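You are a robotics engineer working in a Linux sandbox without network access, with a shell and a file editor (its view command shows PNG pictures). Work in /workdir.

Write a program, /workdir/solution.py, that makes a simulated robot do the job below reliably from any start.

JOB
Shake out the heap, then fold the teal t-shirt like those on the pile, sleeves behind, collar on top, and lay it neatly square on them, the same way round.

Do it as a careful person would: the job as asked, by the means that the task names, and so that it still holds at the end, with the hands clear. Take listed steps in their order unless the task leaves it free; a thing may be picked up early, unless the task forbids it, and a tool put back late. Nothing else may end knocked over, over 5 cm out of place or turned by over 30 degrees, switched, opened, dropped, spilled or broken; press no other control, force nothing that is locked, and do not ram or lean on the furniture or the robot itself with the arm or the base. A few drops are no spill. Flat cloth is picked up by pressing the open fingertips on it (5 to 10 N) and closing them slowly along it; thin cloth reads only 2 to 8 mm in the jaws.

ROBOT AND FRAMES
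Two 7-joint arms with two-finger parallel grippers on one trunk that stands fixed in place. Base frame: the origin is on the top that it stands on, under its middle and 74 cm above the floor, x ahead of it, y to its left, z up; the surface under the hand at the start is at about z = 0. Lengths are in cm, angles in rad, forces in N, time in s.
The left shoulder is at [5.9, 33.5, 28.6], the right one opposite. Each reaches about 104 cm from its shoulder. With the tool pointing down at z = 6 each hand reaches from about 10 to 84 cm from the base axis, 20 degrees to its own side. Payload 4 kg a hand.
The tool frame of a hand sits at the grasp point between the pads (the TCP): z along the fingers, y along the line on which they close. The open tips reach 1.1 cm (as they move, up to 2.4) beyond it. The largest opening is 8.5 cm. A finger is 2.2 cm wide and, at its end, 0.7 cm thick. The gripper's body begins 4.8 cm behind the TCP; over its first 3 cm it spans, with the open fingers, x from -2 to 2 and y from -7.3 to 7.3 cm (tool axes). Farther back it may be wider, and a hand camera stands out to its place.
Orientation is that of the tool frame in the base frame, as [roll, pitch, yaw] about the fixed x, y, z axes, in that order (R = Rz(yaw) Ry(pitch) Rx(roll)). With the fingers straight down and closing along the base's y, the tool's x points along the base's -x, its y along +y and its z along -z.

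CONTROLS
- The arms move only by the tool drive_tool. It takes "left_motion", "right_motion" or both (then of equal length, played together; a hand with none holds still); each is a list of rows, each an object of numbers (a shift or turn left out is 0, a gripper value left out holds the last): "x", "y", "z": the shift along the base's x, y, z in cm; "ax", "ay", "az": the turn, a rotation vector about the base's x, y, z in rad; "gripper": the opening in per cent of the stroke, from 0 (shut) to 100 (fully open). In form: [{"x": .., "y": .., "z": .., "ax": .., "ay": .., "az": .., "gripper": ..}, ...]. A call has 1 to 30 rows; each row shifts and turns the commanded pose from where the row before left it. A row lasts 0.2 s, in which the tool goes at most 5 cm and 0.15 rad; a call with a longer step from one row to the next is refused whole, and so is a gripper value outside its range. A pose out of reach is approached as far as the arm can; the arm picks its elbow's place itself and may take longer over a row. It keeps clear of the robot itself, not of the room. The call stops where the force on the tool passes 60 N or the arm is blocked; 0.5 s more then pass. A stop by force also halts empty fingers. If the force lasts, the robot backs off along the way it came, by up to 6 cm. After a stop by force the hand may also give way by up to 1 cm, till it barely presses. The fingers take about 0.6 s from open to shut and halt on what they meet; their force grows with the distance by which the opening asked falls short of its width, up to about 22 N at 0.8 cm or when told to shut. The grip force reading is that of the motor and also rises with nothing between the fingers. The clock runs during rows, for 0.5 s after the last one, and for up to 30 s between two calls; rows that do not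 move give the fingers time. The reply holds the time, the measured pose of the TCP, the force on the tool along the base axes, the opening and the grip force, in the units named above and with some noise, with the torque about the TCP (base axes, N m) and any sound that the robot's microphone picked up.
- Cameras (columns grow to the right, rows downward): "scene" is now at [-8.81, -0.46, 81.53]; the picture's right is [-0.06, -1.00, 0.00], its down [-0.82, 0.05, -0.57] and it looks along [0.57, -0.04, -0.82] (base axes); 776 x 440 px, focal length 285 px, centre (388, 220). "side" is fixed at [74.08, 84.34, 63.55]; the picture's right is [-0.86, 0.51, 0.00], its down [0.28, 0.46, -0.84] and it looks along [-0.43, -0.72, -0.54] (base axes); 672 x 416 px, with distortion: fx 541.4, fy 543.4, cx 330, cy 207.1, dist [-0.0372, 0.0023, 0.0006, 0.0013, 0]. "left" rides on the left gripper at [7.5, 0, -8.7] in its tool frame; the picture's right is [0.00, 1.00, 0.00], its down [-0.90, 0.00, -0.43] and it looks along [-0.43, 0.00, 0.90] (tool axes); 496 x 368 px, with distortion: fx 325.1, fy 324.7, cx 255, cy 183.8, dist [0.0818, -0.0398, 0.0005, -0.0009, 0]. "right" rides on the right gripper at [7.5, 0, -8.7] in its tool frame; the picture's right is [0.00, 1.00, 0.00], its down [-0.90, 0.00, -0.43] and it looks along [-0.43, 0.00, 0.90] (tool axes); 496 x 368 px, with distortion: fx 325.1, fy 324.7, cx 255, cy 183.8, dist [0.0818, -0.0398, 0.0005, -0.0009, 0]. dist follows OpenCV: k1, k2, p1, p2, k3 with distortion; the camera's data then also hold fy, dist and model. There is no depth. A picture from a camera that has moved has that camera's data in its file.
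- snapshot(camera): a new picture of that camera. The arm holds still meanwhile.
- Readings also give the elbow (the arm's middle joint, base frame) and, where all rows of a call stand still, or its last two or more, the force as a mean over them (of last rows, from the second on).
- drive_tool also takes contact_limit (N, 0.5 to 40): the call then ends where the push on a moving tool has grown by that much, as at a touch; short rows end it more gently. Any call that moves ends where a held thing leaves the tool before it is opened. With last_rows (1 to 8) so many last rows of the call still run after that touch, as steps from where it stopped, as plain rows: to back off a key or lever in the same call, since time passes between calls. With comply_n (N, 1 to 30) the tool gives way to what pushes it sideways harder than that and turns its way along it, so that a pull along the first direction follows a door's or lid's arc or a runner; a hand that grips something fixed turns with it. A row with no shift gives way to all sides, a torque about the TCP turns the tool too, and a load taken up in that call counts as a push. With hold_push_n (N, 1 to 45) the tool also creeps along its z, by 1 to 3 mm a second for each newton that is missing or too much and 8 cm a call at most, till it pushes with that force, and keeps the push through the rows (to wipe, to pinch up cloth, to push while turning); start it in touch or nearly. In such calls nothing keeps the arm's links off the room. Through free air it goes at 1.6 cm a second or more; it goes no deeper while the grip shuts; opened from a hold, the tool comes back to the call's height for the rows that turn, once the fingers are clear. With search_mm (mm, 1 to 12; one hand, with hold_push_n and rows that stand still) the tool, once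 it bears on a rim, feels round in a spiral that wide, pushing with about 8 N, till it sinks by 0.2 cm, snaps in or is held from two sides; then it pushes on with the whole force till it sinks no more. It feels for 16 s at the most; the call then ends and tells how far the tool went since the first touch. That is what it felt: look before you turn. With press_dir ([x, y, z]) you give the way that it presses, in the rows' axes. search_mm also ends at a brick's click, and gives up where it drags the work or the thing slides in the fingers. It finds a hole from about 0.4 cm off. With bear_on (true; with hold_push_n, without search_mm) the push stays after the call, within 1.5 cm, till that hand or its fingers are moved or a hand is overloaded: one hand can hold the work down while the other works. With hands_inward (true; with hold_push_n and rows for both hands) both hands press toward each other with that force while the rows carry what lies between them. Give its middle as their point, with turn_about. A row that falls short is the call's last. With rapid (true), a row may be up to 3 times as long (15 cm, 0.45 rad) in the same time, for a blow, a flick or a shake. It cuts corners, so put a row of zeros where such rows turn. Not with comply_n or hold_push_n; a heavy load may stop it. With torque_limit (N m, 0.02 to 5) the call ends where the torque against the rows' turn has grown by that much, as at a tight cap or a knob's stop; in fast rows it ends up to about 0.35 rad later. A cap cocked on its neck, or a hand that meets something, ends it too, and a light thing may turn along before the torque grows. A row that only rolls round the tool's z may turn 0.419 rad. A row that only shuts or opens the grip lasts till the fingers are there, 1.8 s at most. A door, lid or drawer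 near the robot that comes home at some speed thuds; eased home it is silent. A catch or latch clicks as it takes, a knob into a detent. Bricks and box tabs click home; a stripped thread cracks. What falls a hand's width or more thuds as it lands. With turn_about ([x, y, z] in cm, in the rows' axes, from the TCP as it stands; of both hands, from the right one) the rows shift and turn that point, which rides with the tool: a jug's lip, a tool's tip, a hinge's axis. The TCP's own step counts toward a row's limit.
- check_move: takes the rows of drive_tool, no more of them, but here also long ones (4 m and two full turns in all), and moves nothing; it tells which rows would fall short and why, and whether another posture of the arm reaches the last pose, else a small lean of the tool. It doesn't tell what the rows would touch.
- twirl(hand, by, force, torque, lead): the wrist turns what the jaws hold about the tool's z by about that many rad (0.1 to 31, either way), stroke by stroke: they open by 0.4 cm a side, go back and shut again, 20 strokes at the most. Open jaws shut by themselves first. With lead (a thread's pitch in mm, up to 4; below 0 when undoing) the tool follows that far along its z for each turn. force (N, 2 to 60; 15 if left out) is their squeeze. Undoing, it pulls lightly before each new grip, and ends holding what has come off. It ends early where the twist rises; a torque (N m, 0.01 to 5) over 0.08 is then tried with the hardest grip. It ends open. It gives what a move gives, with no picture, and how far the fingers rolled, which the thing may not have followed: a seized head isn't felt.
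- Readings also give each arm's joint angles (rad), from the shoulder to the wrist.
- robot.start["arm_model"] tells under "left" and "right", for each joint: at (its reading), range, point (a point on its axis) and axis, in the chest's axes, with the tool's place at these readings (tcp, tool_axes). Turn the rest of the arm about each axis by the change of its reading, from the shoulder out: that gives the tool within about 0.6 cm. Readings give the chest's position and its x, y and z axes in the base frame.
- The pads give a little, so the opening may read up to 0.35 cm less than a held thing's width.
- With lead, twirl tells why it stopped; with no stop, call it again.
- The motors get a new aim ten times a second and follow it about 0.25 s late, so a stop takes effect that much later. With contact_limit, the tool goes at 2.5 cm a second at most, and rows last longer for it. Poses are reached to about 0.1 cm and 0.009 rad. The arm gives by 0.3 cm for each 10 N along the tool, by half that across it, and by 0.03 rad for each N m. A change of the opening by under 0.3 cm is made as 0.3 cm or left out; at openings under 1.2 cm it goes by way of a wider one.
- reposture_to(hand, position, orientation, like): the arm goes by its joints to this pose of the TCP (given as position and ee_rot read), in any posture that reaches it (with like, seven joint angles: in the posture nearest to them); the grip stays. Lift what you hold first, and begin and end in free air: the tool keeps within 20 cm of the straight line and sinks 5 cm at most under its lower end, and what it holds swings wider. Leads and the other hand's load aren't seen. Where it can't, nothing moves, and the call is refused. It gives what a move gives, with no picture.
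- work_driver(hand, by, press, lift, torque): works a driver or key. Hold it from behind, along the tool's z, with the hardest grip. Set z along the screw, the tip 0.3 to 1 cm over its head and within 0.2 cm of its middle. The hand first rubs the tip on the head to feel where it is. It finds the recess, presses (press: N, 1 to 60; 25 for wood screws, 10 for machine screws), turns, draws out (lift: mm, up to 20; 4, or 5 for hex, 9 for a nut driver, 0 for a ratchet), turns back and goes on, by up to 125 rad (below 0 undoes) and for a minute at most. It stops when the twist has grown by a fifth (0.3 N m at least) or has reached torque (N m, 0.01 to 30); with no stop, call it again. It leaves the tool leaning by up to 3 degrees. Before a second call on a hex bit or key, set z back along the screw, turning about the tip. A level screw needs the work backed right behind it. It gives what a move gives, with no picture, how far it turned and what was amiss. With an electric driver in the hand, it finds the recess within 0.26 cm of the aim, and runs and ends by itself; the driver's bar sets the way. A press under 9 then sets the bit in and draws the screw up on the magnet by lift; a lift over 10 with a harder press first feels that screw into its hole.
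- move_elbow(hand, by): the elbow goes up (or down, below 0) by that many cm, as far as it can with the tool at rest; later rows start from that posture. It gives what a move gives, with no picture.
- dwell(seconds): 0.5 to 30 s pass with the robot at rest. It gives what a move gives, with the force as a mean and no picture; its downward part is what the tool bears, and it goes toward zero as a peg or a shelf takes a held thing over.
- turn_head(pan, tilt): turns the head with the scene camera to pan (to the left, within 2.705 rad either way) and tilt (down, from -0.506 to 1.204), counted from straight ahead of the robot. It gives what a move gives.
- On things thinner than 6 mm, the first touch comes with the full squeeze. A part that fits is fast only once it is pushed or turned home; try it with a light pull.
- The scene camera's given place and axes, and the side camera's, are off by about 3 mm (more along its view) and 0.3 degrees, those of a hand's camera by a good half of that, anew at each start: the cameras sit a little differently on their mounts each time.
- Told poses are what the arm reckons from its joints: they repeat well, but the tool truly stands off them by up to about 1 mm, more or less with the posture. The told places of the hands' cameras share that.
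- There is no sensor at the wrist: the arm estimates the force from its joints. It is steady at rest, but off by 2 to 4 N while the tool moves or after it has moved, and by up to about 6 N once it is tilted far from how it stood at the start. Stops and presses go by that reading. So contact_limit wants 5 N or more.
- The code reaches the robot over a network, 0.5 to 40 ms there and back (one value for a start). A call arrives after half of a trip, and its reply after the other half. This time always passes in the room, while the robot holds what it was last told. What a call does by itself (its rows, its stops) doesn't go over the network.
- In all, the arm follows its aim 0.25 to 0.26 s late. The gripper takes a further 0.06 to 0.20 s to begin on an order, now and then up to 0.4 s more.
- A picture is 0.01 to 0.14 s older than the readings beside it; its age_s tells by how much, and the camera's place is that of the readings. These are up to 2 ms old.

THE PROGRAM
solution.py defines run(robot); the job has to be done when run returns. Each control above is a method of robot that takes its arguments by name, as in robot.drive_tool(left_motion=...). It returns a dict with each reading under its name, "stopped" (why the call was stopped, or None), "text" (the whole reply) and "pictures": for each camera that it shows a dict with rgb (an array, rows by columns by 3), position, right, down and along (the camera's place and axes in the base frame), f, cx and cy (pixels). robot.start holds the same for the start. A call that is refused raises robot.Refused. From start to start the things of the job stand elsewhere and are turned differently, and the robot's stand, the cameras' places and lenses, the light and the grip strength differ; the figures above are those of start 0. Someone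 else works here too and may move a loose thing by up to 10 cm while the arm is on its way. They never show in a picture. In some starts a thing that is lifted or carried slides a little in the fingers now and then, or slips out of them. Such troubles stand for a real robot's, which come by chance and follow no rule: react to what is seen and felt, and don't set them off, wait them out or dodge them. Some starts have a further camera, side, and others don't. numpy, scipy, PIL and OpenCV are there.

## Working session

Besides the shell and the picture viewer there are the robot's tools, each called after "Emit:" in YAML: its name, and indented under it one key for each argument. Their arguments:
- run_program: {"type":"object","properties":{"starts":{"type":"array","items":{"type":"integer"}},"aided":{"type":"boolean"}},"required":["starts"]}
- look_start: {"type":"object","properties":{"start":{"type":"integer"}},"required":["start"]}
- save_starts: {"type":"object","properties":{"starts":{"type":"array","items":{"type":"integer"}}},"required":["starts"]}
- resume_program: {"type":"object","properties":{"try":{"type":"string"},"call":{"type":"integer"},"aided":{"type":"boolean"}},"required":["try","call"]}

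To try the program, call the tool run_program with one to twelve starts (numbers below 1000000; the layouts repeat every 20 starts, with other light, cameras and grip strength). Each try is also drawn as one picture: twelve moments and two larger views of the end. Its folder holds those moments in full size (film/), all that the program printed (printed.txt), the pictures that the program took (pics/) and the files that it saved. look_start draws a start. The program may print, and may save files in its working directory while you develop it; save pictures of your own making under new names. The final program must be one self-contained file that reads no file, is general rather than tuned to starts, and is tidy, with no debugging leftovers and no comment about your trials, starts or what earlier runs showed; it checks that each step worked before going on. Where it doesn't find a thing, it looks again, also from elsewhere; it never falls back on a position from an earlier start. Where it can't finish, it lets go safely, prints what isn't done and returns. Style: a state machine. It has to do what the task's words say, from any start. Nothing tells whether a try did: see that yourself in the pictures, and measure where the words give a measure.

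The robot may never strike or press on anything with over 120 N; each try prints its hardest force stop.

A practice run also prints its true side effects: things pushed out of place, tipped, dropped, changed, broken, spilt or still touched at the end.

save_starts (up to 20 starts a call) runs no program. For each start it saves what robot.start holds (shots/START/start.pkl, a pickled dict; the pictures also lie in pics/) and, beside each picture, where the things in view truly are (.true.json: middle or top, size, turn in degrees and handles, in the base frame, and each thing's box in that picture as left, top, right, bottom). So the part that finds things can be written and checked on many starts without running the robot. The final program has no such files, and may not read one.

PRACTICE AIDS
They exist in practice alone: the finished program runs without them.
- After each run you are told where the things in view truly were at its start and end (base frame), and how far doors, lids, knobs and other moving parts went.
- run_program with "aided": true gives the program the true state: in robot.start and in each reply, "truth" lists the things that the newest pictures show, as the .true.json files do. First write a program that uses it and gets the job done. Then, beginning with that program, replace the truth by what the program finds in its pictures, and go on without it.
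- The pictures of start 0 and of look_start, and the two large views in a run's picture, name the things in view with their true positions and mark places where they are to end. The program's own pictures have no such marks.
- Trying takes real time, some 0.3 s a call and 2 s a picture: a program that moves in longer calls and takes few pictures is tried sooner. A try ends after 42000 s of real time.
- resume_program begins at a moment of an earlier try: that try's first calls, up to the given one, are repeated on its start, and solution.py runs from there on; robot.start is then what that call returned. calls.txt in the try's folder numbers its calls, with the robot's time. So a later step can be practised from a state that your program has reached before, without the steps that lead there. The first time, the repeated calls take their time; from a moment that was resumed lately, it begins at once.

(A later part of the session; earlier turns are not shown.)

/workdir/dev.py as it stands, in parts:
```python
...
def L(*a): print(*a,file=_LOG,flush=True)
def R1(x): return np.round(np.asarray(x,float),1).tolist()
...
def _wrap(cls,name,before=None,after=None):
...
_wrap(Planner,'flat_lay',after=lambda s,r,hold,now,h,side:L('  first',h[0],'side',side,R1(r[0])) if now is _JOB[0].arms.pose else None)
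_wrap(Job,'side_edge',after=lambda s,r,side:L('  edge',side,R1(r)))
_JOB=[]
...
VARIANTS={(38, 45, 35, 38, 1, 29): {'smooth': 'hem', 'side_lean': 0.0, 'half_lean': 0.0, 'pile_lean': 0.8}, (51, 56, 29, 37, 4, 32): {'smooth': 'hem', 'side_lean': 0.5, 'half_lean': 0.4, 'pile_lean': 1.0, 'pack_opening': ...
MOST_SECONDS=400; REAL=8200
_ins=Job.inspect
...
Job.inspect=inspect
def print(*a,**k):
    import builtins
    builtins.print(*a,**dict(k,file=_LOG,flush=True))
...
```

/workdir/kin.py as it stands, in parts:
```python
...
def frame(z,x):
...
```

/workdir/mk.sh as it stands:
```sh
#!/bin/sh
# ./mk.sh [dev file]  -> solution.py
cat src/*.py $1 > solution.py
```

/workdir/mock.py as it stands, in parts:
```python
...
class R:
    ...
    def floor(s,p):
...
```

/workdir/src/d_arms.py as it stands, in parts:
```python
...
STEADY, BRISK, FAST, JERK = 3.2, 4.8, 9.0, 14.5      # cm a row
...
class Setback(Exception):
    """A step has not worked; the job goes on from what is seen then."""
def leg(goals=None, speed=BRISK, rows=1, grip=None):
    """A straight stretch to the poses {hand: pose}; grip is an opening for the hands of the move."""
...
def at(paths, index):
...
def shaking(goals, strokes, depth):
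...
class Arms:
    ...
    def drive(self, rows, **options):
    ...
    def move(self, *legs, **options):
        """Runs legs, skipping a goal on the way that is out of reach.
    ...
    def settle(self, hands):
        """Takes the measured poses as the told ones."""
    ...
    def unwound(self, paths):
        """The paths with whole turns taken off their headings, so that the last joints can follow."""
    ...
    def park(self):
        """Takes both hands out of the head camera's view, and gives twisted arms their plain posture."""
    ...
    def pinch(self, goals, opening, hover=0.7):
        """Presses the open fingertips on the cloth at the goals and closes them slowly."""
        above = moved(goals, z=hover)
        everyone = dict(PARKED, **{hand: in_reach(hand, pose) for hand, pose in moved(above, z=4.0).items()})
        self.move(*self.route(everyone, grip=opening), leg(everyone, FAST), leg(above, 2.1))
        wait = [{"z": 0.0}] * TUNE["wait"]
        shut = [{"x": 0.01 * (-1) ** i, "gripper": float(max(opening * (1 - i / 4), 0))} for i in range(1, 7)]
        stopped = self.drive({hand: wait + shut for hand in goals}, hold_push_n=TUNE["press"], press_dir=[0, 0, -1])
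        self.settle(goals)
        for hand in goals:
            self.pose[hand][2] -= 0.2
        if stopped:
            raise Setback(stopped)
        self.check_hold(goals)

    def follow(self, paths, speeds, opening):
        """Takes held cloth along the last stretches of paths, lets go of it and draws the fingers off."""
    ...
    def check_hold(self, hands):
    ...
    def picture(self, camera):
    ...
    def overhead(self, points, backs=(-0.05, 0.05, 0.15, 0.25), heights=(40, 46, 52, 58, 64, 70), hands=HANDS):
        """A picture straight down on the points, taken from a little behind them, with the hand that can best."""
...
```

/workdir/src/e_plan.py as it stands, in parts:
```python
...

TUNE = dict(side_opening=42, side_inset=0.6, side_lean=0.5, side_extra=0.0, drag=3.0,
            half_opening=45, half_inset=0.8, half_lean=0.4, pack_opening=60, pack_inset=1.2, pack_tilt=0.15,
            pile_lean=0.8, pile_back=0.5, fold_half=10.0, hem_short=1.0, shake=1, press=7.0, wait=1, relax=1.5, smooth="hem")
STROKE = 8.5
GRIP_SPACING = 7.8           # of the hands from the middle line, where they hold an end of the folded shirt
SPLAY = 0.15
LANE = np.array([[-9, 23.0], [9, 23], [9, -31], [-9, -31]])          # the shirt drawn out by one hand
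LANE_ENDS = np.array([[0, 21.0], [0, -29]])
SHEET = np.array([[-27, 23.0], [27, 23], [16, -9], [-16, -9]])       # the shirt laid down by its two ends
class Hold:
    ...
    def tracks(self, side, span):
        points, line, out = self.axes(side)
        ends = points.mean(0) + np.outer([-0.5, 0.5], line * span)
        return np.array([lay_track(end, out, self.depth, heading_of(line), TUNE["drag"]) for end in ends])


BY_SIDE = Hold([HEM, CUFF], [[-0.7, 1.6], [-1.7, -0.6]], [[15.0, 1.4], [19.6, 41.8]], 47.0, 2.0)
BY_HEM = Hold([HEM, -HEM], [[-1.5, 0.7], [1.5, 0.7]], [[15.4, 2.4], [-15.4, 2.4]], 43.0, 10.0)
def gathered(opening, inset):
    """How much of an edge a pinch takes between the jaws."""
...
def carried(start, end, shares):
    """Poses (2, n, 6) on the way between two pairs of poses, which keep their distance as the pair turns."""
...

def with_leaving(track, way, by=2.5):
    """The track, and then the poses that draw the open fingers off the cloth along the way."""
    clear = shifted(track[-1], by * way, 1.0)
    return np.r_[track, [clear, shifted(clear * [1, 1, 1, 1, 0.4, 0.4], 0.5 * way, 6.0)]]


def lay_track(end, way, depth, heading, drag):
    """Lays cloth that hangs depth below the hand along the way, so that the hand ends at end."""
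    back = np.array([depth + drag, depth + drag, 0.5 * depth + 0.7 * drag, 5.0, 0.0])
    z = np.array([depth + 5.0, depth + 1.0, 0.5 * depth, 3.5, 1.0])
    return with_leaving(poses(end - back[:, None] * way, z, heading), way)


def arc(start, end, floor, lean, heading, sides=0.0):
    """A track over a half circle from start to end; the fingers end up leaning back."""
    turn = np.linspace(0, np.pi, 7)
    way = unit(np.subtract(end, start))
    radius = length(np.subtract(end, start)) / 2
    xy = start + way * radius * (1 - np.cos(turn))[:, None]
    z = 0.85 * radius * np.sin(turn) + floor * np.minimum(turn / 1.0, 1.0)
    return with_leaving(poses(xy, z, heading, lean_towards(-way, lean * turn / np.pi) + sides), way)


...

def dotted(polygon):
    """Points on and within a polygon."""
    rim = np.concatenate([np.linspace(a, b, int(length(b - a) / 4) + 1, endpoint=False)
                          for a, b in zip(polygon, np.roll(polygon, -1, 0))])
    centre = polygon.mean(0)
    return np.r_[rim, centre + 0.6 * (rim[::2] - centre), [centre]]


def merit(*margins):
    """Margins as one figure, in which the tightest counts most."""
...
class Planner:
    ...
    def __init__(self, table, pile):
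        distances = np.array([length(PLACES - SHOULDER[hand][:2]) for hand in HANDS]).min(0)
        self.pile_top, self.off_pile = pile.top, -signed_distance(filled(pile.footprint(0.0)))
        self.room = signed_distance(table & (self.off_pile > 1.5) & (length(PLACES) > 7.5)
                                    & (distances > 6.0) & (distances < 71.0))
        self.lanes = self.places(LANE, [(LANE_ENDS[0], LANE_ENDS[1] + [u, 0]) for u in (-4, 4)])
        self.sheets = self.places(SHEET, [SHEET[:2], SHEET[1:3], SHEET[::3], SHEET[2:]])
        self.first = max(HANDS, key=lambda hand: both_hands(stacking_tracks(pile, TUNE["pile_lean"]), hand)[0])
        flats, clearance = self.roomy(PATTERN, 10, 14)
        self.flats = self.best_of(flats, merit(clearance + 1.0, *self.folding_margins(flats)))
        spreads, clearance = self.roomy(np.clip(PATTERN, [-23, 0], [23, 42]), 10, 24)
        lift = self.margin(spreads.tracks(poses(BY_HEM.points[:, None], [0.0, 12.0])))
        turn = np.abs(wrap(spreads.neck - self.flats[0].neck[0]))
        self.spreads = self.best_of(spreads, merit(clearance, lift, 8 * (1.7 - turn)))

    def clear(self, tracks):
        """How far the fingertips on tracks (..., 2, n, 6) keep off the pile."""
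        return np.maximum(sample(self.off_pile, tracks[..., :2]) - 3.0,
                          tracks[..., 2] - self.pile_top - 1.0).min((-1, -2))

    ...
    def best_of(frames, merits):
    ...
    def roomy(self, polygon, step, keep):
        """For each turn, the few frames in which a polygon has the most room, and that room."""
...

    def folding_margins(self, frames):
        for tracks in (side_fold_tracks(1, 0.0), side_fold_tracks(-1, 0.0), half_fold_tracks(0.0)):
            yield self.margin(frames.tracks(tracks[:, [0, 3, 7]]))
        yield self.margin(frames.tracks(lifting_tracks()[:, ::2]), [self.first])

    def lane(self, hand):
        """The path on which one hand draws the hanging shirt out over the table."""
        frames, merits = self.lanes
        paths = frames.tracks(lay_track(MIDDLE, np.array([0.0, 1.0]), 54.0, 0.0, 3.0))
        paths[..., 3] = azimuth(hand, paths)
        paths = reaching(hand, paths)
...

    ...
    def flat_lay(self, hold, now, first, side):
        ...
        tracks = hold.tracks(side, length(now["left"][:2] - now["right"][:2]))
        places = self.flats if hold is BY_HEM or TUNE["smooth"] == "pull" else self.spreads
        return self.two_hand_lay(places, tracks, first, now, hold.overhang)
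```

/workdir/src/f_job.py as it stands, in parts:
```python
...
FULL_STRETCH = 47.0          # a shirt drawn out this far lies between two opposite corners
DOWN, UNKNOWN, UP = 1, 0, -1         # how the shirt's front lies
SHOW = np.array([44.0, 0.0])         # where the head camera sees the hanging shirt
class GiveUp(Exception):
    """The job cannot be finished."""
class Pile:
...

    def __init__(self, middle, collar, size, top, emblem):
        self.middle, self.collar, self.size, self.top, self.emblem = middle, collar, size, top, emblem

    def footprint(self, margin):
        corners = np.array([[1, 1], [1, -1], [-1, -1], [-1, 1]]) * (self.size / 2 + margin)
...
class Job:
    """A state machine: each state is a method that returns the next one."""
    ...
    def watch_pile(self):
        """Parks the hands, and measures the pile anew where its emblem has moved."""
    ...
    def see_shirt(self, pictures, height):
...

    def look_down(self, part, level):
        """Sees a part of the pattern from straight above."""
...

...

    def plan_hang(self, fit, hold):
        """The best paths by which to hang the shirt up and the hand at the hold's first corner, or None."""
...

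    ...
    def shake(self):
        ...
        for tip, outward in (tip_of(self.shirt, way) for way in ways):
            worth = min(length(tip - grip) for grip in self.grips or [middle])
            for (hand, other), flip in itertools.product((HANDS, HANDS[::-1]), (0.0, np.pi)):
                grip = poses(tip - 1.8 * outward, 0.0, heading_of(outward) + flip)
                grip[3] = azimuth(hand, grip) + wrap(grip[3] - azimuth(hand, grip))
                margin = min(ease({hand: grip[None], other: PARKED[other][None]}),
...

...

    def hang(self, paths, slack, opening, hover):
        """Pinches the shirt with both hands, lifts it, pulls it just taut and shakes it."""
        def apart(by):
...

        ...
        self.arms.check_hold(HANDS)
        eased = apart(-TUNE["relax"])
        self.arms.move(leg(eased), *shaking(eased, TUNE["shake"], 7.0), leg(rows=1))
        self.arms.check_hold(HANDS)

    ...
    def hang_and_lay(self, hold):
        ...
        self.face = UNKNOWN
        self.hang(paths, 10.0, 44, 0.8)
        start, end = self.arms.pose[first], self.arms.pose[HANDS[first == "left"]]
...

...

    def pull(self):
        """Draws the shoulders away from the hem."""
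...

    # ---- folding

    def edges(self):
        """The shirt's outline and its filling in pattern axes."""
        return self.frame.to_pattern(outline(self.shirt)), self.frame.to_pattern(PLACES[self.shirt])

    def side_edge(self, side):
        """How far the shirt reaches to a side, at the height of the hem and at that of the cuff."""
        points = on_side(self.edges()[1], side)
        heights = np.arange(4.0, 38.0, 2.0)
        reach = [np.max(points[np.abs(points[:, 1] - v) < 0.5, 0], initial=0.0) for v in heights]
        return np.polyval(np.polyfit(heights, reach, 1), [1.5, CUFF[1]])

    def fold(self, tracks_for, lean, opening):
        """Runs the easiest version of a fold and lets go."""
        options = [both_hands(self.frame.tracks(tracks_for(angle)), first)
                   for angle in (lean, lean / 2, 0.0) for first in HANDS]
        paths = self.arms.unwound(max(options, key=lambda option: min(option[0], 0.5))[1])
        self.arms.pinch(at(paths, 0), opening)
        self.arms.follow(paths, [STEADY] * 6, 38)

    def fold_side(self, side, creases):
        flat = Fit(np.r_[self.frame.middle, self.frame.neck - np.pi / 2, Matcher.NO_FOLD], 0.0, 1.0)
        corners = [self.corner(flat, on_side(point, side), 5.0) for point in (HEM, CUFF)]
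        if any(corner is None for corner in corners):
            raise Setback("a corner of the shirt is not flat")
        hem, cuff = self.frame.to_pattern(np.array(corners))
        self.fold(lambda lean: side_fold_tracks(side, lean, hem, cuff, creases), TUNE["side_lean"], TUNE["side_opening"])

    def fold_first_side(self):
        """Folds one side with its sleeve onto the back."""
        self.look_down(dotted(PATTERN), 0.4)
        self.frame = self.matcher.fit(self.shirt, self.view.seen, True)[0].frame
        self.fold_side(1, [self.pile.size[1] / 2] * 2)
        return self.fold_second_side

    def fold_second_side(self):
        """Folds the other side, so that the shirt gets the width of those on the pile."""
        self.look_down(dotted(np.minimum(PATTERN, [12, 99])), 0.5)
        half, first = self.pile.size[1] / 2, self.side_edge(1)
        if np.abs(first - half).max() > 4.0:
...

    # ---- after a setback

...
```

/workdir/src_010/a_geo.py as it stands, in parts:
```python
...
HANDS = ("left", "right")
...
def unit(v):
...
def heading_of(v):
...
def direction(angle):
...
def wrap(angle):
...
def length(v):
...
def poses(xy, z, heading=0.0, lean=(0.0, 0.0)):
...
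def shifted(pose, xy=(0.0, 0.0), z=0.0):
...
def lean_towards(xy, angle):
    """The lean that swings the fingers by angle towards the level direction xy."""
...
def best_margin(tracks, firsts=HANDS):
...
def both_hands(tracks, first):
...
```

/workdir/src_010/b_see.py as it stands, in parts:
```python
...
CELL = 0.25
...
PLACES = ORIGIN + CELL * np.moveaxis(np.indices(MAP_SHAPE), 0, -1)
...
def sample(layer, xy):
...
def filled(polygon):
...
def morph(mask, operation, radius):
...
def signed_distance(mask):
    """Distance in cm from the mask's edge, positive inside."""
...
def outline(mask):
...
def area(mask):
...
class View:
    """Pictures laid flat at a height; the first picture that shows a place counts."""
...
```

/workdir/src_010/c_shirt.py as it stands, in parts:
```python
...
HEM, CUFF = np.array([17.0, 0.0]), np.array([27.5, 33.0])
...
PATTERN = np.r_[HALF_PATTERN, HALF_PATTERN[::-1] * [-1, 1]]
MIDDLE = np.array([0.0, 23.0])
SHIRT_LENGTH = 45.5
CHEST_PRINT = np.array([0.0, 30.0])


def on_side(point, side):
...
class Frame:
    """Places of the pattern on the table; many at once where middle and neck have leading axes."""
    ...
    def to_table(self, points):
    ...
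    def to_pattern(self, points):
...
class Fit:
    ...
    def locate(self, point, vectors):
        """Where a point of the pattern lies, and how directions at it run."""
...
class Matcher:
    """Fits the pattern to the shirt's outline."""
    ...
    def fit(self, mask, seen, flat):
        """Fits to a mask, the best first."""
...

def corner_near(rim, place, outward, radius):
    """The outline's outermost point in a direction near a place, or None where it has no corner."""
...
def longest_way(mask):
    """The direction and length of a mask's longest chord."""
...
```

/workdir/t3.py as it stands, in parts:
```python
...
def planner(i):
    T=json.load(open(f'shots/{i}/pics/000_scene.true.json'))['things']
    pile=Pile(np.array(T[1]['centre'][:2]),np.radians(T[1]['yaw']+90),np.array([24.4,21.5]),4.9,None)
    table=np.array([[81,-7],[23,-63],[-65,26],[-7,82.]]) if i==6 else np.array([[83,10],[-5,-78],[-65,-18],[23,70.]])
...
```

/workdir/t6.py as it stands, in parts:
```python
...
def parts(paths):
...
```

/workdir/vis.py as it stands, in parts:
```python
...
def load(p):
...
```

```bash
cd /workdir && python3 - <<'E'
import glob,re,collections
for d in sorted(glob.glob('runs/010_start*'),key=lambda d:int(d.split('start')[1])):
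    out=[];last=0
    for l in open(d+'/log.txt'):
        if l.startswith('VARIANT'): v=eval(l[8:]); out.append(f"p{v.get('press',7):.0f}w{v.get('wait',1)}")
        if l.startswith('STATE'): st=l.split()[1]
        m=re.search(r'clk (\S+)',l)
        if not m: continue
        t=float(m[1])
        if 'hold_p' in l:
            hs=re.findall(r'[lr]\[[^,]+, [^,]+, ([^\]]+)\] w(\S+) F\[[^,]+, [^,]+, ([^\]]+)\]',l)
            out.append(st.replace('fold_','')[:2]+f"{t-last:.0f}:"+'/'.join(f"{float(z)-2.38:.1f},{float(w):.1f},{float(f):.0f}".replace('0.','.') for z,w,f in hs if float(z)<9))
        last=t
    print(d[14:],' '.join(out))
E
grep -A1 hold_p runs/010_start17/log.txt | grep TEXT | cut -c1-300 | sed -n '3,6p'
```

```text
1 p7w1 sh8:.4,.6,7 sh12:.2,.4,7 st8:.4,.3,7/.2,.4,7 sh12:.2,.3,7 st5:.2,.4,6/.3,.3,7 sp4:.4,.3,9/.2,.3,7 sp12:.4,.2,7/.2,.4,6
2 p9w1 sh12:.2,.3,9 st12:.3,.3,9/.4,.4,8 sp4:.2,.3,10/.2,.2,9 sm8:.2,.6,9/.2,.3,9 sh5:1.0,.3,9 sh8:.2,.3,9 sh13:.2,.4,9 st5:.2,.5,8/.2,.6,9
3 p7w0 sh2:.9,.0,1 sh9:.7,.9,7 sh8:.2,.2,7 st4:.3,.4,7/.3,.5,7 sp8:.6,.9,6/.2,.2,8 sp9:.2,.3,8/.3,.4,7 sp10:.3,.4,7/.2,.4,6 sp4:.2,.4,7/.2,.4,7
4 p7w1 sh3:.0,.0,5 sh12:.4,.2,7 st8:.3,.5,7/.2,.4,7 sp4:.6,.5,7/.3,.3,7 sm9:.3,.5,7/.2,.3,7 sm7:.2,.3,8/.2,.3,6 sp8:.2,.3,6/.2,.5,7 sm8:.2,.2,7/.3,.2,7 sm12:.2,.2,6/.2,.2,8
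5 p6w1 sh3:.5,.0,1 sh10:.4,.2,6 st10:.2,.4,6/.2,.4,6 sp8:.2,.2,6/.2,.2,6 sm3:.2,.0,6/.2,.0,6 sp8:.2,.2,6/.4,.4,6 sh8:.2,.0,5 sh8:.4,.4,5 st6:.2,.4,6/.2,.2,5 sp12:.2,.3,8/.2,.1,6
7 p7w3 sh12:.3,.3,7 st12:.3,.3,6/.1,.8,8 sp8:.4,.2,7/.2,.3,7 sp8:.3,.3,7/.2,.6,7 sm4:.3,.2,6/.2,.2,7 sm4:.2,.3,7/.2,.3,6 sp4:.2,.4,6/.2,.3,6 sm4:.3,.2,7/.2,.3,6
13 p7w1 sh3:.0,.0,4 sh8:.5,.5,7 st9:.2,.4,7/.5,.9,7 sp4:.3,.3,6/.4,.3,7 sp4:.2,.3,7/.3,.5,7 sm8:.2,.4,8/.3,.3,6 sm8:.2,.6,7/.3,.2,7 sp9:.4,.8,7/.3,.2,7 sp8:.6,.2,7/.3,.3,8
14 p9w0 sh12:.2,.3,9 st10:.2,.5,9/.2,.5,10 sp4:.4,.5,9/.4,.4,9 sp8:.2,.2,9/.2,.2,9 sh9:.3,.5,9 st14:.3,.2,10/.3,.6,9 sp8:.2,.1,9/.2,.2,9
15 p7w1 sh3:.0,.0,0 sh8:.3,.2,6 st5:.3,.4,6/.2,.4,6 sp3:.4,.2,7/.3,.3,6 sp4:.3,.3,7/.2,.2,7 sm12:.2,.2,7/.2,.2,7 sm4:.2,.2,7/.2,.2,7 sp8:.4,.4,7/.1,.3,7 sp9:.2,.3,7/.2,.3,7 sp8:.2,.3,7/.2,.4,5
16 p7w1 sh8:.2,.3,7 sh11:.2,.4,7 st10:.3,.4,7/.3,.4,7 sp9:.2,.5,8/.2,.3,6 pu8:.8,.7,7/.2,.2,7 pu12:1.0,.0,8/.2,.3,8 pu7:1.0,.3,6/.2,.2,8 sm4:.2,.4,7/.2,.4,7 sm10:.2,.6,7/.2,.3,7
17 p6w1 sh2:.9,.0,1 sh6:.5,.4,5 st6:.2,.3,6/.3,.7,6 sp4:.3,.3,6/.2,.3,6 sm10:.2,.2,6/.3,.3,6 sm8:.3,.4,5/.2,.3,6 sp4:.4,.4,6/.3,.3,6 sm4:.2,.4,5/.2,.0,6 sp4:.2,.3,7/.2,.0,6 sp4:.2,.4,4/.3,.4,6 fi12:.2,.3,7/.3,.6,6 se3:.2,.4,6/.3,.3,6 ha9:.3,.3,6/.4,.3,5 st9:.4,.6,6/.5,.5,7
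18 p7w3 sh9:.4,.5,7 st4:.4,.3,7/.3,.7,7 sh12:.3,.3,7 st10:.3,.5,7/.3,.3,7 sp8:.3,.3,7/.3,.3,7 sp4:.3,.3,6/.2,.3,8 sp8:.3,.8,7/.3,.9,7 sp8:.2,.3,7/.2,.3,8
```

```bash
cd /workdir && python3 - <<'E'
s=open('src/c_shirt.py').read()
s=s.replace('''def corner_near(''','''class Shape:
    """The shirt as it lies, in the axes of a frame that is squared up to its sides and its lower edge."""

    def __init__(self, mask, frame, heights):
        self.mask, self.frame, self.heights = mask, frame, np.asarray(heights, float)
        for _ in range(2):
            self.points = self.frame.to_pattern(PLACES[mask])
            slope, offset = np.polyfit(self.heights - MIDDLE[1], self.sides().mean(0), 1)
            self.frame = Frame(self.frame.to_table(MIDDLE + [offset, 0]), self.frame.neck - np.clip(slope, -0.2, 0.2))
        self.points = self.frame.to_pattern(PLACES[mask])

    def reach(self, axis, sign, stations):
        """The shirt's last coordinate along an axis, at stations on the other axis."""
        return sign * np.array([np.max(sign * self.points[np.abs(self.points[:, 1 - axis] - station) < 0.4, axis],
                                       initial=-sign * MIDDLE[axis] * -1) for station in stations])

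    def sides(self, heights=None):
        return np.array([self.reach(0, side, self.heights if heights is None else heights) for side in (1, -1)])

    def ends(self, across):
        return np.array([self.reach(1, sign, across) for sign in (-1, 1)])


def creased(view, region):
    """The share of a region that lies in the shade of a crease."""
    light = np.log(view.colour[..., 1:].sum(-1))
    weight = region.astype(np.float32)
    around = cv2.GaussianBlur(light * weight, (0, 0), 2.0 / CELL) / (cv2.GaussianBlur(weight, (0, 0), 2.0 / CELL) + 1e-6)
    return np.mean((cv2.GaussianBlur(light, (0, 0), 0.3 / CELL) - around)[region] < -0.07)


def corner_near(''',1).replace("initial=-sign * MIDDLE[axis] * -1)","initial=sign * MIDDLE[axis])")
open('src/c_shirt.py','w').write(s)
E
cat > t10.py <<'E'
from t3 import *
import glob,pickle
M=Matcher()
for d in sorted(glob.glob('runs/010_start*'),key=lambda d:int(d.split('start')[1])):
    for f in sorted(glob.glob(f'{d}/view_*.pkl')):
        v=pickle.load(open(f,'rb')); h=[x for x in v['hist'] if x!='let_go']
        if h[-2] not in ('smooth','spread') or v['T']['lies_open']<0.8: continue
        V=View([],0); V.colour=v['colour'].astype(np.float32)+1; V.seen=v['seen']
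        flat=M.fit(v['shirt'],v['seen'],True)[0]; S=Shape(v['shirt'],flat.frame,np.arange(4,21,2))
        sd=S.sides(); w=sd[0]-sd[1]; e=S.ends([-13,-10,-7,0,7,10,13]); hem=np.median(e[0])
        reg=filled(S.frame.to_table(np.array([[-12,4],[12,4],[12,38],[-12,38.]])+[0,hem]))&morph(v['shirt'],cv2.MORPH_ERODE,1.0)
        print(d[14:],f.split('view_')[1][:2],h[-2][:3],v['T']['lies_open'],f'ov{flat.overlap:.2f} w{w.min():.0f}-{w.max():.0f} hem{np.ptp(e[0]):.1f}',np.round(e[1][[1,2,4,5]]-hem).astype(int),f'cr{100*creased(V,reg):.1f}')
E
python3 t10.py | paste - - | column -t -s$'\t'
```

```text
bash: column: command not found
```

```bash
cd /workdir && python3 t10.py | paste - -
```

```text
2 04 spr 0.82 ov0.87 w26-34 hem5.6 [41 41 39 39] cr8.3	2 05 smo 0.84 ov0.89 w33-34 hem0.4 [45 45 45 44] cr6.4
3 07 spr 0.88 ov0.91 w31-34 hem2.0 [43 43 43 42] cr7.5	3 08 spr 0.89 ov0.91 w31-34 hem2.8 [43 43 43 42] cr7.7
3 09 spr 0.86 ov0.89 w31-33 hem3.5 [41 42 42 41] cr6.7	4 05 spr 0.87 ov0.91 w33-34 hem1.7 [43 43 45 43] cr1.2
4 06 smo 0.88 ov0.90 w34-35 hem0.7 [44 46 47 46] cr0.7	4 07 smo 0.91 ov0.91 w34-35 hem0.9 [45 46 46 45] cr0.9
4 08 spr 0.91 ov0.93 w34-35 hem0.3 [43 45 45 44] cr1.9	4 09 smo 0.9 ov0.91 w35-35 hem0.3 [44 46 47 46] cr0.0
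4 10 smo 0.9 ov0.91 w34-35 hem0.2 [45 46 47 45] cr0.0	5 05 spr 0.82 ov0.87 w34-35 hem1.4 [41 41 42 41] cr6.2
5 06 smo 0.82 ov0.87 w34-35 hem2.1 [40 40 42 41] cr6.4	7 04 spr 0.86 ov0.93 w32-34 hem2.2 [43 45 44 42] cr2.9
7 05 spr 0.94 ov0.94 w34-35 hem2.3 [45 47 46 44] cr0.0	7 06 smo 0.85 ov0.90 w34-34 hem1.4 [44 45 44 43] cr0.3
7 07 smo 0.9 ov0.89 w35-36 hem1.5 [45 47 47 46] cr0.0	7 08 spr 0.94 ov0.90 w35-35 hem0.8 [42 45 48 46] cr0.0
7 09 smo 0.84 ov0.88 w35-35 hem0.3 [41 41 43 43] cr2.8	13 05 spr 0.81 ov0.87 w32-34 hem1.5 [37 39 42 41] cr9.8
13 06 spr 0.88 ov0.92 w33-34 hem1.2 [44 44 44 44] cr6.2	13 07 smo 0.89 ov0.91 w34-35 hem0.2 [45 46 47 43] cr0.8
13 08 smo 0.9 ov0.91 w34-35 hem2.0 [45 46 47 45] cr0.1	13 09 spr 0.8 ov0.88 w33-34 hem0.9 [40 43 41 41] cr6.4
13 10 spr 0.92 ov0.91 w33-35 hem1.9 [40 40 47 46] cr2.3	15 05 spr 0.81 ov0.87 w33-34 hem2.7 [40 40 41 40] cr14.9
15 07 smo 0.83 ov0.86 w35-35 hem0.3 [42 42 43 42] cr7.1	15 08 smo 0.84 ov0.87 w35-36 hem0.4 [43 44 45 44] cr6.3
15 09 spr 0.86 ov0.91 w32-35 hem2.3 [44 45 45 44] cr7.3	15 10 spr 0.86 ov0.89 w29-32 hem4.2 [43 44 44 43] cr13.9
15 11 spr 0.83 ov0.87 w30-32 hem3.7 [43 44 44 44] cr13.9	16 05 spr 0.92 ov0.95 w32-34 hem0.4 [44 45 45 43] cr2.2
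16 12 smo 0.9 ov0.93 w33-34 hem1.0 [43 43 44 44] cr2.1	16 13 smo 0.91 ov0.94 w34-35 hem0.6 [44 44 45 44] cr0.9
17 05 spr 0.84 ov0.87 w33-35 hem1.9 [40 41 42 42] cr5.3	17 06 smo 0.84 ov0.90 w33-34 hem0.3 [42 43 45 44] cr6.2
17 07 smo 0.87 ov0.92 w34-35 hem0.6 [43 45 45 44] cr1.6	17 08 spr 0.93 ov0.92 w34-35 hem1.9 [45 46 47 44] cr2.4
17 09 smo 0.92 ov0.93 w33-35 hem2.2 [45 46 47 44] cr3.6	17 10 spr 0.91 ov0.92 w32-35 hem2.4 [45 46 46 45] cr4.2
17 11 spr 0.95 ov0.93 w32-35 hem1.6 [46 48 48 46] cr1.1	18 06 spr 0.85 ov0.88 w28-33 hem3.1 [43 44 44 43] cr3.7
18 07 spr 0.9 ov0.93 w32-34 hem0.4 [44 45 45 44] cr7.2	18 08 spr 0.88 ov0.93 w33-34 hem2.8 [42 43 43 42] cr5.9
18 09 spr 0.82 ov0.85 w33-34 hem1.5 [41 41 36 37] cr9.3	
```

```bash
cd /workdir && python3 - <<'E'
import re
def sub(s,a,b,new):
    i=s.index(a); j=s.index(b,i) if b else len(s); return s[:i]+new+s[j:]
s=open('src/c_shirt.py').read()
s=sub(s,'class Shape:','def creased','''class Shape:
    """The shirt as it lies, in the axes of a frame. The frame is first squared up to the sides at the heights."""

    def __init__(self, mask, frame, heights=()):
        self.mask, self.frame, self.heights = mask, frame, np.asarray(heights, float)
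        self.points = frame.to_pattern(PLACES[mask])
        for _ in range(2 if len(heights) else 0):
            slope, offset = np.polyfit(self.heights - MIDDLE[1], self.sides().mean(0), 1)
            self.frame = Frame(self.frame.to_table(MIDDLE + [offset, 0]), self.frame.neck - np.clip(slope, -0.2, 0.2))
            self.points = self.frame.to_pattern(PLACES[mask])

    def reach(self, axis, sign, stations):
        """The shirt's last coordinate along an axis, at stations on the other axis."""
        lines = [self.points[np.abs(self.points[:, 1 - axis] - station) < 0.4, axis] for station in stations]
        return np.array([sign * np.max(sign * line) if len(line) else MIDDLE[axis] for line in lines])

    def sides(self):
        return np.array([self.reach(0, side, self.heights) for side in (1, -1)])

    def widths(self):
        return -np.diff(self.sides(), axis=0)[0]

    def ends(self, across):
        return np.array([self.reach(1, sign, across) for sign in (-1, 1)])

    def sleeve(self, side):
        """The outermost place at which a sleeve can be pinched."""
        inner = on_side(self.frame.to_pattern(PLACES[morph(self.mask, cv2.MORPH_ERODE, 1.0)]), side)
        inner = inner[np.abs(inner[:, 1] - 35.0) < 6.0]
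        out = inner[:, 0] - 0.25 * np.abs(inner[:, 1] - 36.0)
        return on_side(inner[out > out.max() - 0.2].mean(0), side)


''')
s=s.replace("CHEST_PRINT = np.array([0.0, 30.0])\n","PANEL = np.array([[-12.0, 4.0], [12.0, 4.0], [12.0, 38.0], [-12.0, 38.0]])      # what shows of the folded shirt\nTORSO = np.arange(4.0, 21.0, 2.0)                                                # heights below the sleeves\n").replace("SHIRT_LENGTH = 45.5\n","")
open('src/c_shirt.py','w').write(s)

s=open('src/d_arms.py').read()
s=sub(s,'        wait = [{"z": 0.0}]','        self.settle(goals)','''        shut = [{"x": 0.01 * (-1) ** i, "gripper": float(max(opening * (1 - i / 4), 0))} for i in range(1, 7)]
        press = dict(hold_push_n=TUNE["press"], press_dir=[0, 0, -1])
        if TUNE["split"]:
            rise = 1.35 * (opening / 100) ** 2.5
            stopped = (self.drive({hand: [{"z": 0.0}] for hand in goals}, **press)
                       or self.drive({hand: [dict(row, z=rise * share) for row, share in zip(shut, (0, .5, .3, .2, 0, 0))]
                                      for hand in goals}))
        else:
            stopped = self.drive({hand: [{"z": 0.0}] + shut for hand in goals}, **press)
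''')
open('src/d_arms.py','w').write(s)

s=open('src/e_plan.py').read()
s=sub(s,'TUNE = dict','STROKE','''TUNE = dict(side_opening=42, side_inset=0.6, side_lean=0.0, side_extra=0.0, hem_drag=6.0, side_drag=5.0,
            half_opening=42, half_inset=0.8, sweep=5.0, half_floor=1.3, pack_opening=50, pack_inset=0.9, pack_tilt=0.1,
            shake=1, press=7.0, split=0, relax=2.5, side_relax=2.5, way="K", lift=14.0)
''')
s=s.replace("GRIP_SPACING = 7.8 ","GRIP_SPACING = 7.5 ").replace("SPLAY = 0.15","SPLAY = 0.1")
s=s.replace('''heading_of(line), TUNE["drag"]) for end in ends])''','''heading_of(line), drag) for end in ends])''').replace('''        ends = points.mean(0) + np.outer([-0.5, 0.5], line * span)
''','''        ends = points.mean(0) + np.outer([-0.5, 0.5], line * span)
        drag = TUNE["hem_drag" if self is BY_HEM else "side_drag"]
''')
s=sub(s,'def with_leaving','def lay_track','''def with_leaving(track, way, by=2.5, rise=1.0):
    """The track, and then the poses that draw the open fingers off the cloth along the way."""
    clear = shifted(track[-1], by * way, rise)
    return np.r_[track, [clear, shifted(clear, 0.5 * way, 6.0)]]


''')
s=sub(s,'def arc(','def dotted','''def arc(start, end, floor, heading, lean=0.0, splay=0.0):
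    """A track over a half circle from start to end, which it reaches at the height floor."""
    turn = np.linspace(0, np.pi, 7)
    way, radius = unit(np.subtract(end, start)), length(np.subtract(end, start)) / 2
    z = 0.85 * radius * np.sin(turn) + floor * np.minimum(turn, 1.0)
    return poses(start + way * radius * (1 - np.cos(turn))[:, None], z, heading,
                 lean_towards(-way, lean * turn / np.pi) + splay)


def side_fold_tracks(side, lean, starts=None, creases=(10.2, 10.2)):
    """Folds one side, with its sleeve, over onto the back."""
    starts = on_side([[16.4, 1.5], [22.0, 35.0]], side) if starts is None else starts
    tracks = []
    for start, crease, extra in zip(starts, creases, (0.0, TUNE["side_extra"])):
        held = side * start[0] - STROKE * TUNE["side_opening"] / 200
        tracks.append(with_leaving(arc(start, [side * (2 * crease - held - extra), start[1]], 1.3, np.pi / 2, lean),
                                   np.array([-side, 0.0]), TUNE["sweep"], 0.5))
    return np.array(tracks)


def half_fold_tracks(sign, edges=None, crease=None, spacing=8.7):
    """Folds the shoulders down to the hem (sign 1) or the hem up to the shoulders (sign -1)."""
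    edges = [44.5 if sign > 0 else 0.0] * 2 if edges is None else edges
    crease = (19.8 if sign > 0 else 21.9) if crease is None else crease
    inset, held = TUNE["half_inset"], gathered(TUNE["half_opening"], TUNE["half_inset"])
    return np.array([with_leaving(
        arc([side * spacing, edge - sign * inset], [side * spacing, 2 * crease - edge + sign * held],
            TUNE["half_floor"] + (sign < 0) * 0.5, 0.0, 0.0, lean_towards([-side, 0], SPLAY)),
        np.array([0.0, -sign]), TUNE["sweep"] if sign > 0 else 2.5, 0.3) for side, edge in zip((1, -1), edges)])


def pair(along, z, lean=0.0):
    """Tracks of both hands on an end of the folded shirt; along and lean may differ between the hands."""
    along, lean = (np.broadcast_to(values, (2, len(z))) for values in (along, lean))
    return np.array([poses(np.c_[np.full(len(z), side * GRIP_SPACING), along[i]], z, 0.0,
                           lean_towards([-side, 0], SPLAY) + lean_towards([0, 1.0], lean[i]))
                     for i, side in enumerate((1, -1))])


def lifting_tracks(sign, edges=None):
    """Lifts the folded shirt by its fold."""
    edges = np.array([19.5 if sign > 0 else 21.5] * 2 if edges is None else edges)[:, None] - sign * TUNE["pack_inset"]
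    if sign > 0:
        return pair(edges + [0.0, 0.0, 1.0], [0.0, 3.0, 8.0], -TUNE["pack_tilt"] * np.array([1, 1, 0]))
    return pair(edges + [0.0, 1.0, 2.0, 1.0], [0.0, 5.0, 15.0, 27.0], TUNE["pack_tilt"] * np.array([1, 1, 0, 0]))


def towing_tracks(sign, top, end, leans=(0.0, 0.0)):
    """Draws the folded shirt over the collar end of a pile that is top high, till the hands are at end."""
    lift = TUNE["lift"]
    along = np.r_[-7.0, end * np.array([0.0, 0.36, 0.68, 0.86, 1.0])]
    z = np.r_[lift, top + ([18.0, 14.0, 7.5, 4.0, 2.2] if lift > 20 else [lift - top, 8.0, 6.0, 3.7, 2.2])]
    share = np.array([0.0, 0.2, 0.6, 1.0, 1.0, 1.0])
    if sign < 0 and lift < 20:
        along, z, share = np.r_[-22.0, -22.0, -15.0, along], np.r_[27.0, 22.0, 17.0, z], np.r_[0.0, 0.0, 0.0, share]
    return np.array([with_leaving(track, np.array([0.0, 1.0]), 2.5)
                     for track in pair(along, z, np.outer(leans, share))])


LEANS = list(itertools.product((0.0, 0.3, 0.55), repeat=2))


def way_sign():
    return 1 if TUNE["way"] == "K" else -1


''')
s=s.replace('''        self.pile_top, self.off_pile = pile.top, -signed_distance(filled(pile.footprint(0.0)))
        self.room = signed_distance(table & (self.off_pile > 1.5) &''','''        self.pile, self.off_pile = pile, -signed_distance(filled(pile.footprint(BOARD_RIM)))
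        self.room = signed_distance(table & (self.off_pile > 0.0) &''')
s=sub(s,'        self.first = max','        spreads,','''        towings = pile.frame.tracks(np.array([towing_tracks(1, pile.top, 20.5, leans) for leans in LEANS]))
        self.first = max(HANDS, key=lambda hand: best_margin(towings, [hand]).max())
        flats, clearance = self.roomy(np.clip(PATTERN, [-22, 0], [22, 99]), 5, 14)
        self.flats = self.best_of(flats, merit(clearance + 1.0, *self.folding_margins(flats)))
''')
s=s.replace("sample(self.off_pile, tracks[..., :2]) - 3.0,\n                          tracks[..., 2] - self.pile_top - 1.0)","sample(self.off_pile, tracks[..., :2]) - 2.0,\n                          tracks[..., 2] - self.pile.top - 1.0)")
s=sub(s,'    def folding_margins','    def lane','''    def folding_margins(self, frames):
        for tracks in (side_fold_tracks(1, 0.0), side_fold_tracks(-1, 0.0), half_fold_tracks(way_sign())):
            yield self.margin(frames.tracks(tracks[:, [0, 3, 7]]))
        yield self.margin(frames.tracks(lifting_tracks(way_sign())[:, ::2]), [self.first])
        yield 8 * (1.6 - np.abs(wrap(frames.neck - self.pile.frame.neck)))

''')
s=s.replace('self.flats if hold is BY_HEM or TUNE["smooth"] == "pull" else','self.flats if hold is BY_HEM else')
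s=s.replace("SPLAY = 0.1\n","SPLAY = 0.1\nBOARD_RIM = np.array([2.7, 1.3])         # by so much the board is longer and wider than the shirts on it\n")
open('src/e_plan.py','w').write(s)

s=open('src/f_job.py').read()
s=s.replace('''top, emblem

    def footprint''','''top, emblem
        self.frame = Frame(middle + (size[0] / 2 - MIDDLE[1]) * direction(collar), collar + np.pi)

    def footprint''')
s=sub(s,'    def look_down','    def plan_hang','''    def look_down(self, part, level, heights=()):
        """The shirt's shape, seen from straight above a part of the pattern."""
        if not self.see_shirt([self.arms.overhead(self.frame.to_table(part))[1]], level):
            raise Setback("the shirt is not where it was left")
        shape = Shape(self.shirt, self.frame, heights)
        self.frame = shape.frame
        return shape

    def inspect(self):
        """Looks at the shirt on the table and chooses how to open it further."""
        self.watch_pile()
        if not self.see_shirt([self.arms.picture("scene")], 0.6):
            raise Setback("the shirt is not in view")
        if "shake" in self.history and area(self.shirt) > 0.45 * cv2.contourArea(PATTERN.astype(np.float32)):
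            flat = self.matcher.fit(self.shirt, self.view.seen, True)[0]
            folded = self.matcher.fit(self.shirt, self.view.seen, False)[0]
            printed = area(self.view.yellow & morph(self.shirt, cv2.MORPH_ERODE, 2.0)) > 10
            if flat.overlap > 0.84:
                self.face = UP if printed else DOWN if self.face == UNKNOWN else self.face
                shape = Shape(self.shirt, flat.frame, TORSO)
                if self.face == DOWN and self.lies_flat(shape):
                    self.frame = shape.frame
                    return self.fold_first_side
            fit = flat if flat.overlap > 0.86 else folded
            ways = [(BY_SIDE, self.spread), (BY_HEM, self.smooth)]
            if self.face != UP and not printed and self.history[-4::2] != ["smooth"] * 2:
                ways.reverse()
            for hold, state in ways if self.history[-6::2] != ["spread"] * 3 else ways[1:]:
                self.plan = self.plan_hang(fit, hold)
                if self.plan:
                    return state
        if self.history[-2] == "shake" and longest_way(self.shirt)[1] > FULL_STRETCH:
            return self.stretch
        return self.shake

    def corner(self, fit, point, radius):
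        """A corner of the hem or of a cuff as the outline shows it, or None."""
        outward = on_side(unit([1.0, 0.1] if point[1] else [1.0, -1.0]), np.sign(point[0]))
        return corner_near(outline(self.shirt), *fit.locate(point, outward), radius)

    def lies_flat(self, shape):
        """Whether the shirt's body lies smooth, at its full size and where the hands can fold it."""
        hem, shoulders = shape.ends([-13, -7, 0, 7, 13])[0], shape.ends([-9, -7, 7, 9])[1]
        lengths, panel = shoulders - np.median(hem), filled(shape.frame.to_table(PANEL)) & self.shirt
        return (shape.widths().min() > 31.5 and np.ptp(hem) < 2.8 and lengths.mean() > 44.0 and lengths.min() > 42.5
                and creased(self.view, panel) < 0.03 and min(self.planner.folding_margins(shape.frame)) > -3.0)

''')
s=s.replace('''            worth = min(length(tip - grip) for grip in self.grips or [middle])
''','''            worth = min(length(tip - grip) for grip in self.grips or [middle])
            if area(self.shirt) < HEAP_AREA:
                worth -= 0.3 * length(tip)
''').replace("DOWN, UNKNOWN, UP =","HEAP_AREA = 450.0            # a shirt this small is heaped so high that only its near rim is seen in its true place\nDOWN, UNKNOWN, UP =")
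s=s.replace("def hang(self, paths, slack, opening, hover):","def hang(self, paths, slack, opening, hover, relax=1.5, strokes=1):").replace('apart(-TUNE["relax"])','apart(-relax)').replace('shaking(eased, TUNE["shake"], 7.0)','shaking(eased, strokes, 7.0)')
s=s.replace("self.hang(paths, 10.0, 44, 0.8)",'self.hang(paths, 10.0, 44, 0.8, *((TUNE["relax"], 0) if hold is BY_HEM else (TUNE["side_relax"], TUNE["shake"])))')
s=sub(s,'    def pull(self)','    # ---- after a setback','''    # ---- folding

    def fold(self, tracks_for, lean, opening):
        """Runs the easiest version of a fold and lets go."""
        options = [both_hands(self.frame.tracks(tracks_for(angle)), first)
                   for angle in (lean, lean / 2, 0.0) for first in HANDS]
        paths = self.arms.unwound(max(options, key=lambda option: min(option[0], 0.5))[1])
        self.arms.pinch(at(paths, 0), opening)
        self.arms.follow(paths, [BRISK] * 5 + [STEADY], 38)

    def fold_side(self, shape, side, creases):
        """Folds a side over along a line that is so far from the middle at the hem and at the sleeve."""
        corner = corner_near(self.frame.to_pattern(outline(self.shirt)), on_side(HEM, side), unit([side, -1.0]), 6.0)
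        if corner is None:
            raise Setback("a corner of the hem is not flat")
        starts = [corner + [-side * TUNE["side_inset"], 1.5], shape.sleeve(side)]
        self.fold(lambda lean: side_fold_tracks(side, lean, starts, creases), TUNE["side_lean"], TUNE["side_opening"])

    def fold_first_side(self):
        """Folds one side with its sleeve onto the back."""
        shape = self.look_down(dotted(PATTERN), 0.4, TORSO)
        self.fold_side(shape, 1, [self.pile.size[1] / 2] * 2)
        return self.fold_second_side

    def fold_second_side(self):
        """Folds the other side, so that the shirt gets the width of those on the pile."""
        shape = self.look_down(dotted(np.minimum(PATTERN, [12, 99])), 0.5)
        heights, half = np.arange(4.0, 40.0, 2.0), self.pile.size[1] / 2
        first = np.polyval(np.polyfit(heights, shape.reach(0, 1, heights), 1), [1.5, 35.0])
        if np.abs(first - half).max() > 4.0:
            raise Setback("the first side is not folded straight")
        self.fold_side(shape, -1, half - np.clip(first - half, -1.5, 1.5))
        return self.fold_half

    def fold_half(self):
        """Folds the shirt in half."""
        sign = way_sign()
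        shape = self.look_down(dotted(np.clip(PATTERN, [-12, -9], [12, 99])), 0.6, np.arange(4.0, 40.0, 2.0))
        widths = shape.widths()
        if np.abs(widths - self.pile.size[1]).max() > 5.0:
            raise Setback("the sides are not folded straight")
        spacing = (widths[-3:] if sign > 0 else widths[:3]).mean() / 2 - 1.8
        top = shape.ends([-7, -6, 6, 7])[1].mean()
        crease = top - self.pile.size[0] - (2.8 if sign > 0 else 0.7)
        edges = shape.ends([spacing, -spacing])[int(sign > 0)]
        self.fold(lambda _: half_fold_tracks(sign, edges, crease, spacing), 0.0, TUNE["half_opening"])
        return self.stack

    def stack(self):
        """Takes the folded shirt by its fold and draws it up onto the pile."""
        sign = way_sign()
        self.watch_pile()
        low = -4.0 if sign > 0 else 19.0
        shape = self.look_down(dotted(np.array([[-13, low], [13, low], [13, low + 28], [-13, low + 28]])), 1.0,
                               low + np.arange(8.0, 22.0, 2.0))
        ends = shape.ends([GRIP_SPACING, -GRIP_SPACING])
        size = np.diff(np.percentile(shape.points[:, 1], [0.5, 99.5]))[0]
        end = (size + self.pile.size[0]) / 2 - gathered(TUNE["pack_opening"], TUNE["pack_inset"])
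        lifting, options = self.frame.tracks(lifting_tracks(sign, ends[int(sign > 0)])), []
        for leans in LEANS:
            towing = self.pile.frame.tracks(towing_tracks(sign, self.pile.top, end, leans))
            towing[..., 3] = lifting[0, 0, 3] + wrap(towing[0, 0, 3] - lifting[0, 0, 3])
            between = carried(lifting[:, -1], towing[:, 0], [0.5])
            between[..., 2] = np.maximum(lifting[:, -1:, 2], towing[:, :1, 2])
            margin, paths = both_hands(np.concatenate([lifting, between, towing], 1), self.planner.first)
            options.append((min(margin, 1.0) - 0.5 * sum(leans), paths))
        paths = self.arms.unwound(max(options, key=lambda option: option[0])[1])
        count = len(paths["left"])
        self.arms.pinch(at(paths, 0), TUNE["pack_opening"], 1.3)
        if sign < 0:
            self.arms.move(*[leg(at(paths, i), STEADY) for i in range(1, 4)])
        self.arms.move(*[leg(at(paths, i), STEADY) for i in range(1 if sign > 0 else 4, count - 6)])
        self.arms.check_hold(HANDS)
        self.arms.follow(paths, [STEADY] * 4, 40)
        return self.check_stack

    def check_stack(self):
        self.arms.overhead(self.pile.footprint(4.0))
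        self.arms.park()
        self.arms.picture("scene")
        return None

''')
open('src/f_job.py','w').write(s)

s=open('dev.py').read()
s=s.replace("'pull',","")
s=sub(s,"_wrap(Job,'side_edge'","_JOB=[]","""def _shape(s,r,*a):
    hs=np.arange(2.,44,6); L('  sides',R1(r.reach(0,1,hs)),R1(r.reach(0,-1,hs)),'ends',R1(r.ends([-9,-6,0,6,9])),'frame',R1(r.frame.middle),R1(np.degrees(r.frame.neck)))
_wrap(Job,'look_down',after=_shape)
def _flat(s,r,S):
    hem,sh=S.ends([-13,-7,0,7,13])[0],S.ends([-9,-7,7,9])[1]
    L('  flat?',bool(r),'w',R1(S.widths().min()),'hem',R1(np.ptp(hem)),R1(sh-np.median(hem)),'cr',R1(100*creased(s.view,filled(S.frame.to_table(PANEL))&s.shirt)),'m',R1(list(s.planner.folding_margins(S.frame))))
_wrap(Job,'lies_flat',after=_flat)
""")
s=sub(s,"MOST_SECONDS=400","def print","""MOST_SECONDS=500; REAL=6800
_ins=Job.inspect
def inspect(s):
    r=_ins(s)
    if _t.time()-_T0>REAL-1200 and s.face==DOWN and r.__name__ in('smooth','spread'):
        flat=s.matcher.fit(s.shirt,s.view.seen,True)[0]; S=Shape(s.shirt,flat.frame,TORSO)
        if flat.overlap>0.86 and min(s.planner.folding_margins(S.frame))>-4: s.frame=S.frame; L('  DEV: late, fold now'); r=s.fold_first_side
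    if _t.time()-_T0>REAL and r.__name__!='fold_first_side': raise GiveUp('real time')
    return r
Job.inspect=inspect
""")
open('dev.py','w').write(s)
E
grep -h "shirt area" runs/010_start*/log.txt | awk '{print $3}' | sort -n | head -24 | tr '\n' ' '
cat > t11.py <<'E'
from t6 import *
for way in 'KF':
  TUNE['way']=way
  for i in (3,0,2,13,5,17,6):
    t=time.time(); P,pile=planner(i); fr,me=P.flats; f=Frame(fr.middle[0],fr.neck[0])
    best=max(((lambda r:(min(r[0],1)-.5*sum(l),r[0],l,r[1]))(both_hands(pile.frame.tracks(towing_tracks(way_sign(),pile.top,21,l)),P.first)) for l in LEANS),key=lambda o:o[0])
    print(way,i,round(time.time()-t,1),'s',pile.middle,P.first,'flat',f.middle,round(np.degrees(f.neck)),me[0].round(1),np.round(list(P.folding_margins(f)),1),'tow',best[1].round(1),best[2],parts(best[3]) if best[1]<0 else '')
E
sed -i 's/np.array(\[24.4,21.5\]),4.9/np.array([22.9,20.4]),4.3/' t3.py; python3 t11.py
```

```text
255 263 263 277 278 280 296 300 344 344 345 345 347 347 350 350 352 352 487 516 523 536 542 571 Traceback (most recent call last):
  File "/workdir/t11.py", line 5, in <module>
    t=time.time(); P,pile=planner(i); fr,me=P.flats; f=Frame(fr.middle[0],fr.neck[0])
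                          ~~~~~~~^^^
  File "/workdir/t3.py", line 7, in planner
    return Planner(filled(table),pile),pile
           ~~~~~~~^^^^^^^^^^^^^^^^^^^^
  File "solution.py", line 1012, in __init__
    towings = pile.frame.tracks(np.array([towing_tracks(1, pile.top, 20.5, leans) for leans in LEANS]))
                                          ~~~~~~~~~~~~~^^^^^^^^^^^^^^^^^^^^^^^^^^
  File "solution.py", line 974, in towing_tracks
    z = np.r_[lift, top + ([18.0, 14.0, 7.5, 4.0, 2.2] if lift > 20 else [lift - top, 8.0, 6.0, 3.7, 2.2])]
                    ~~~~^~~~~~~~~~~~~~~~~~~~~~~~~~~~~~~~~~~~~~~~~~~~~~~~~~~~~~~~~~~~~~~~~~~~~~~~~~~~~~~~~~
TypeError: unsupported operand type(s) for +: 'float' and 'list'
```

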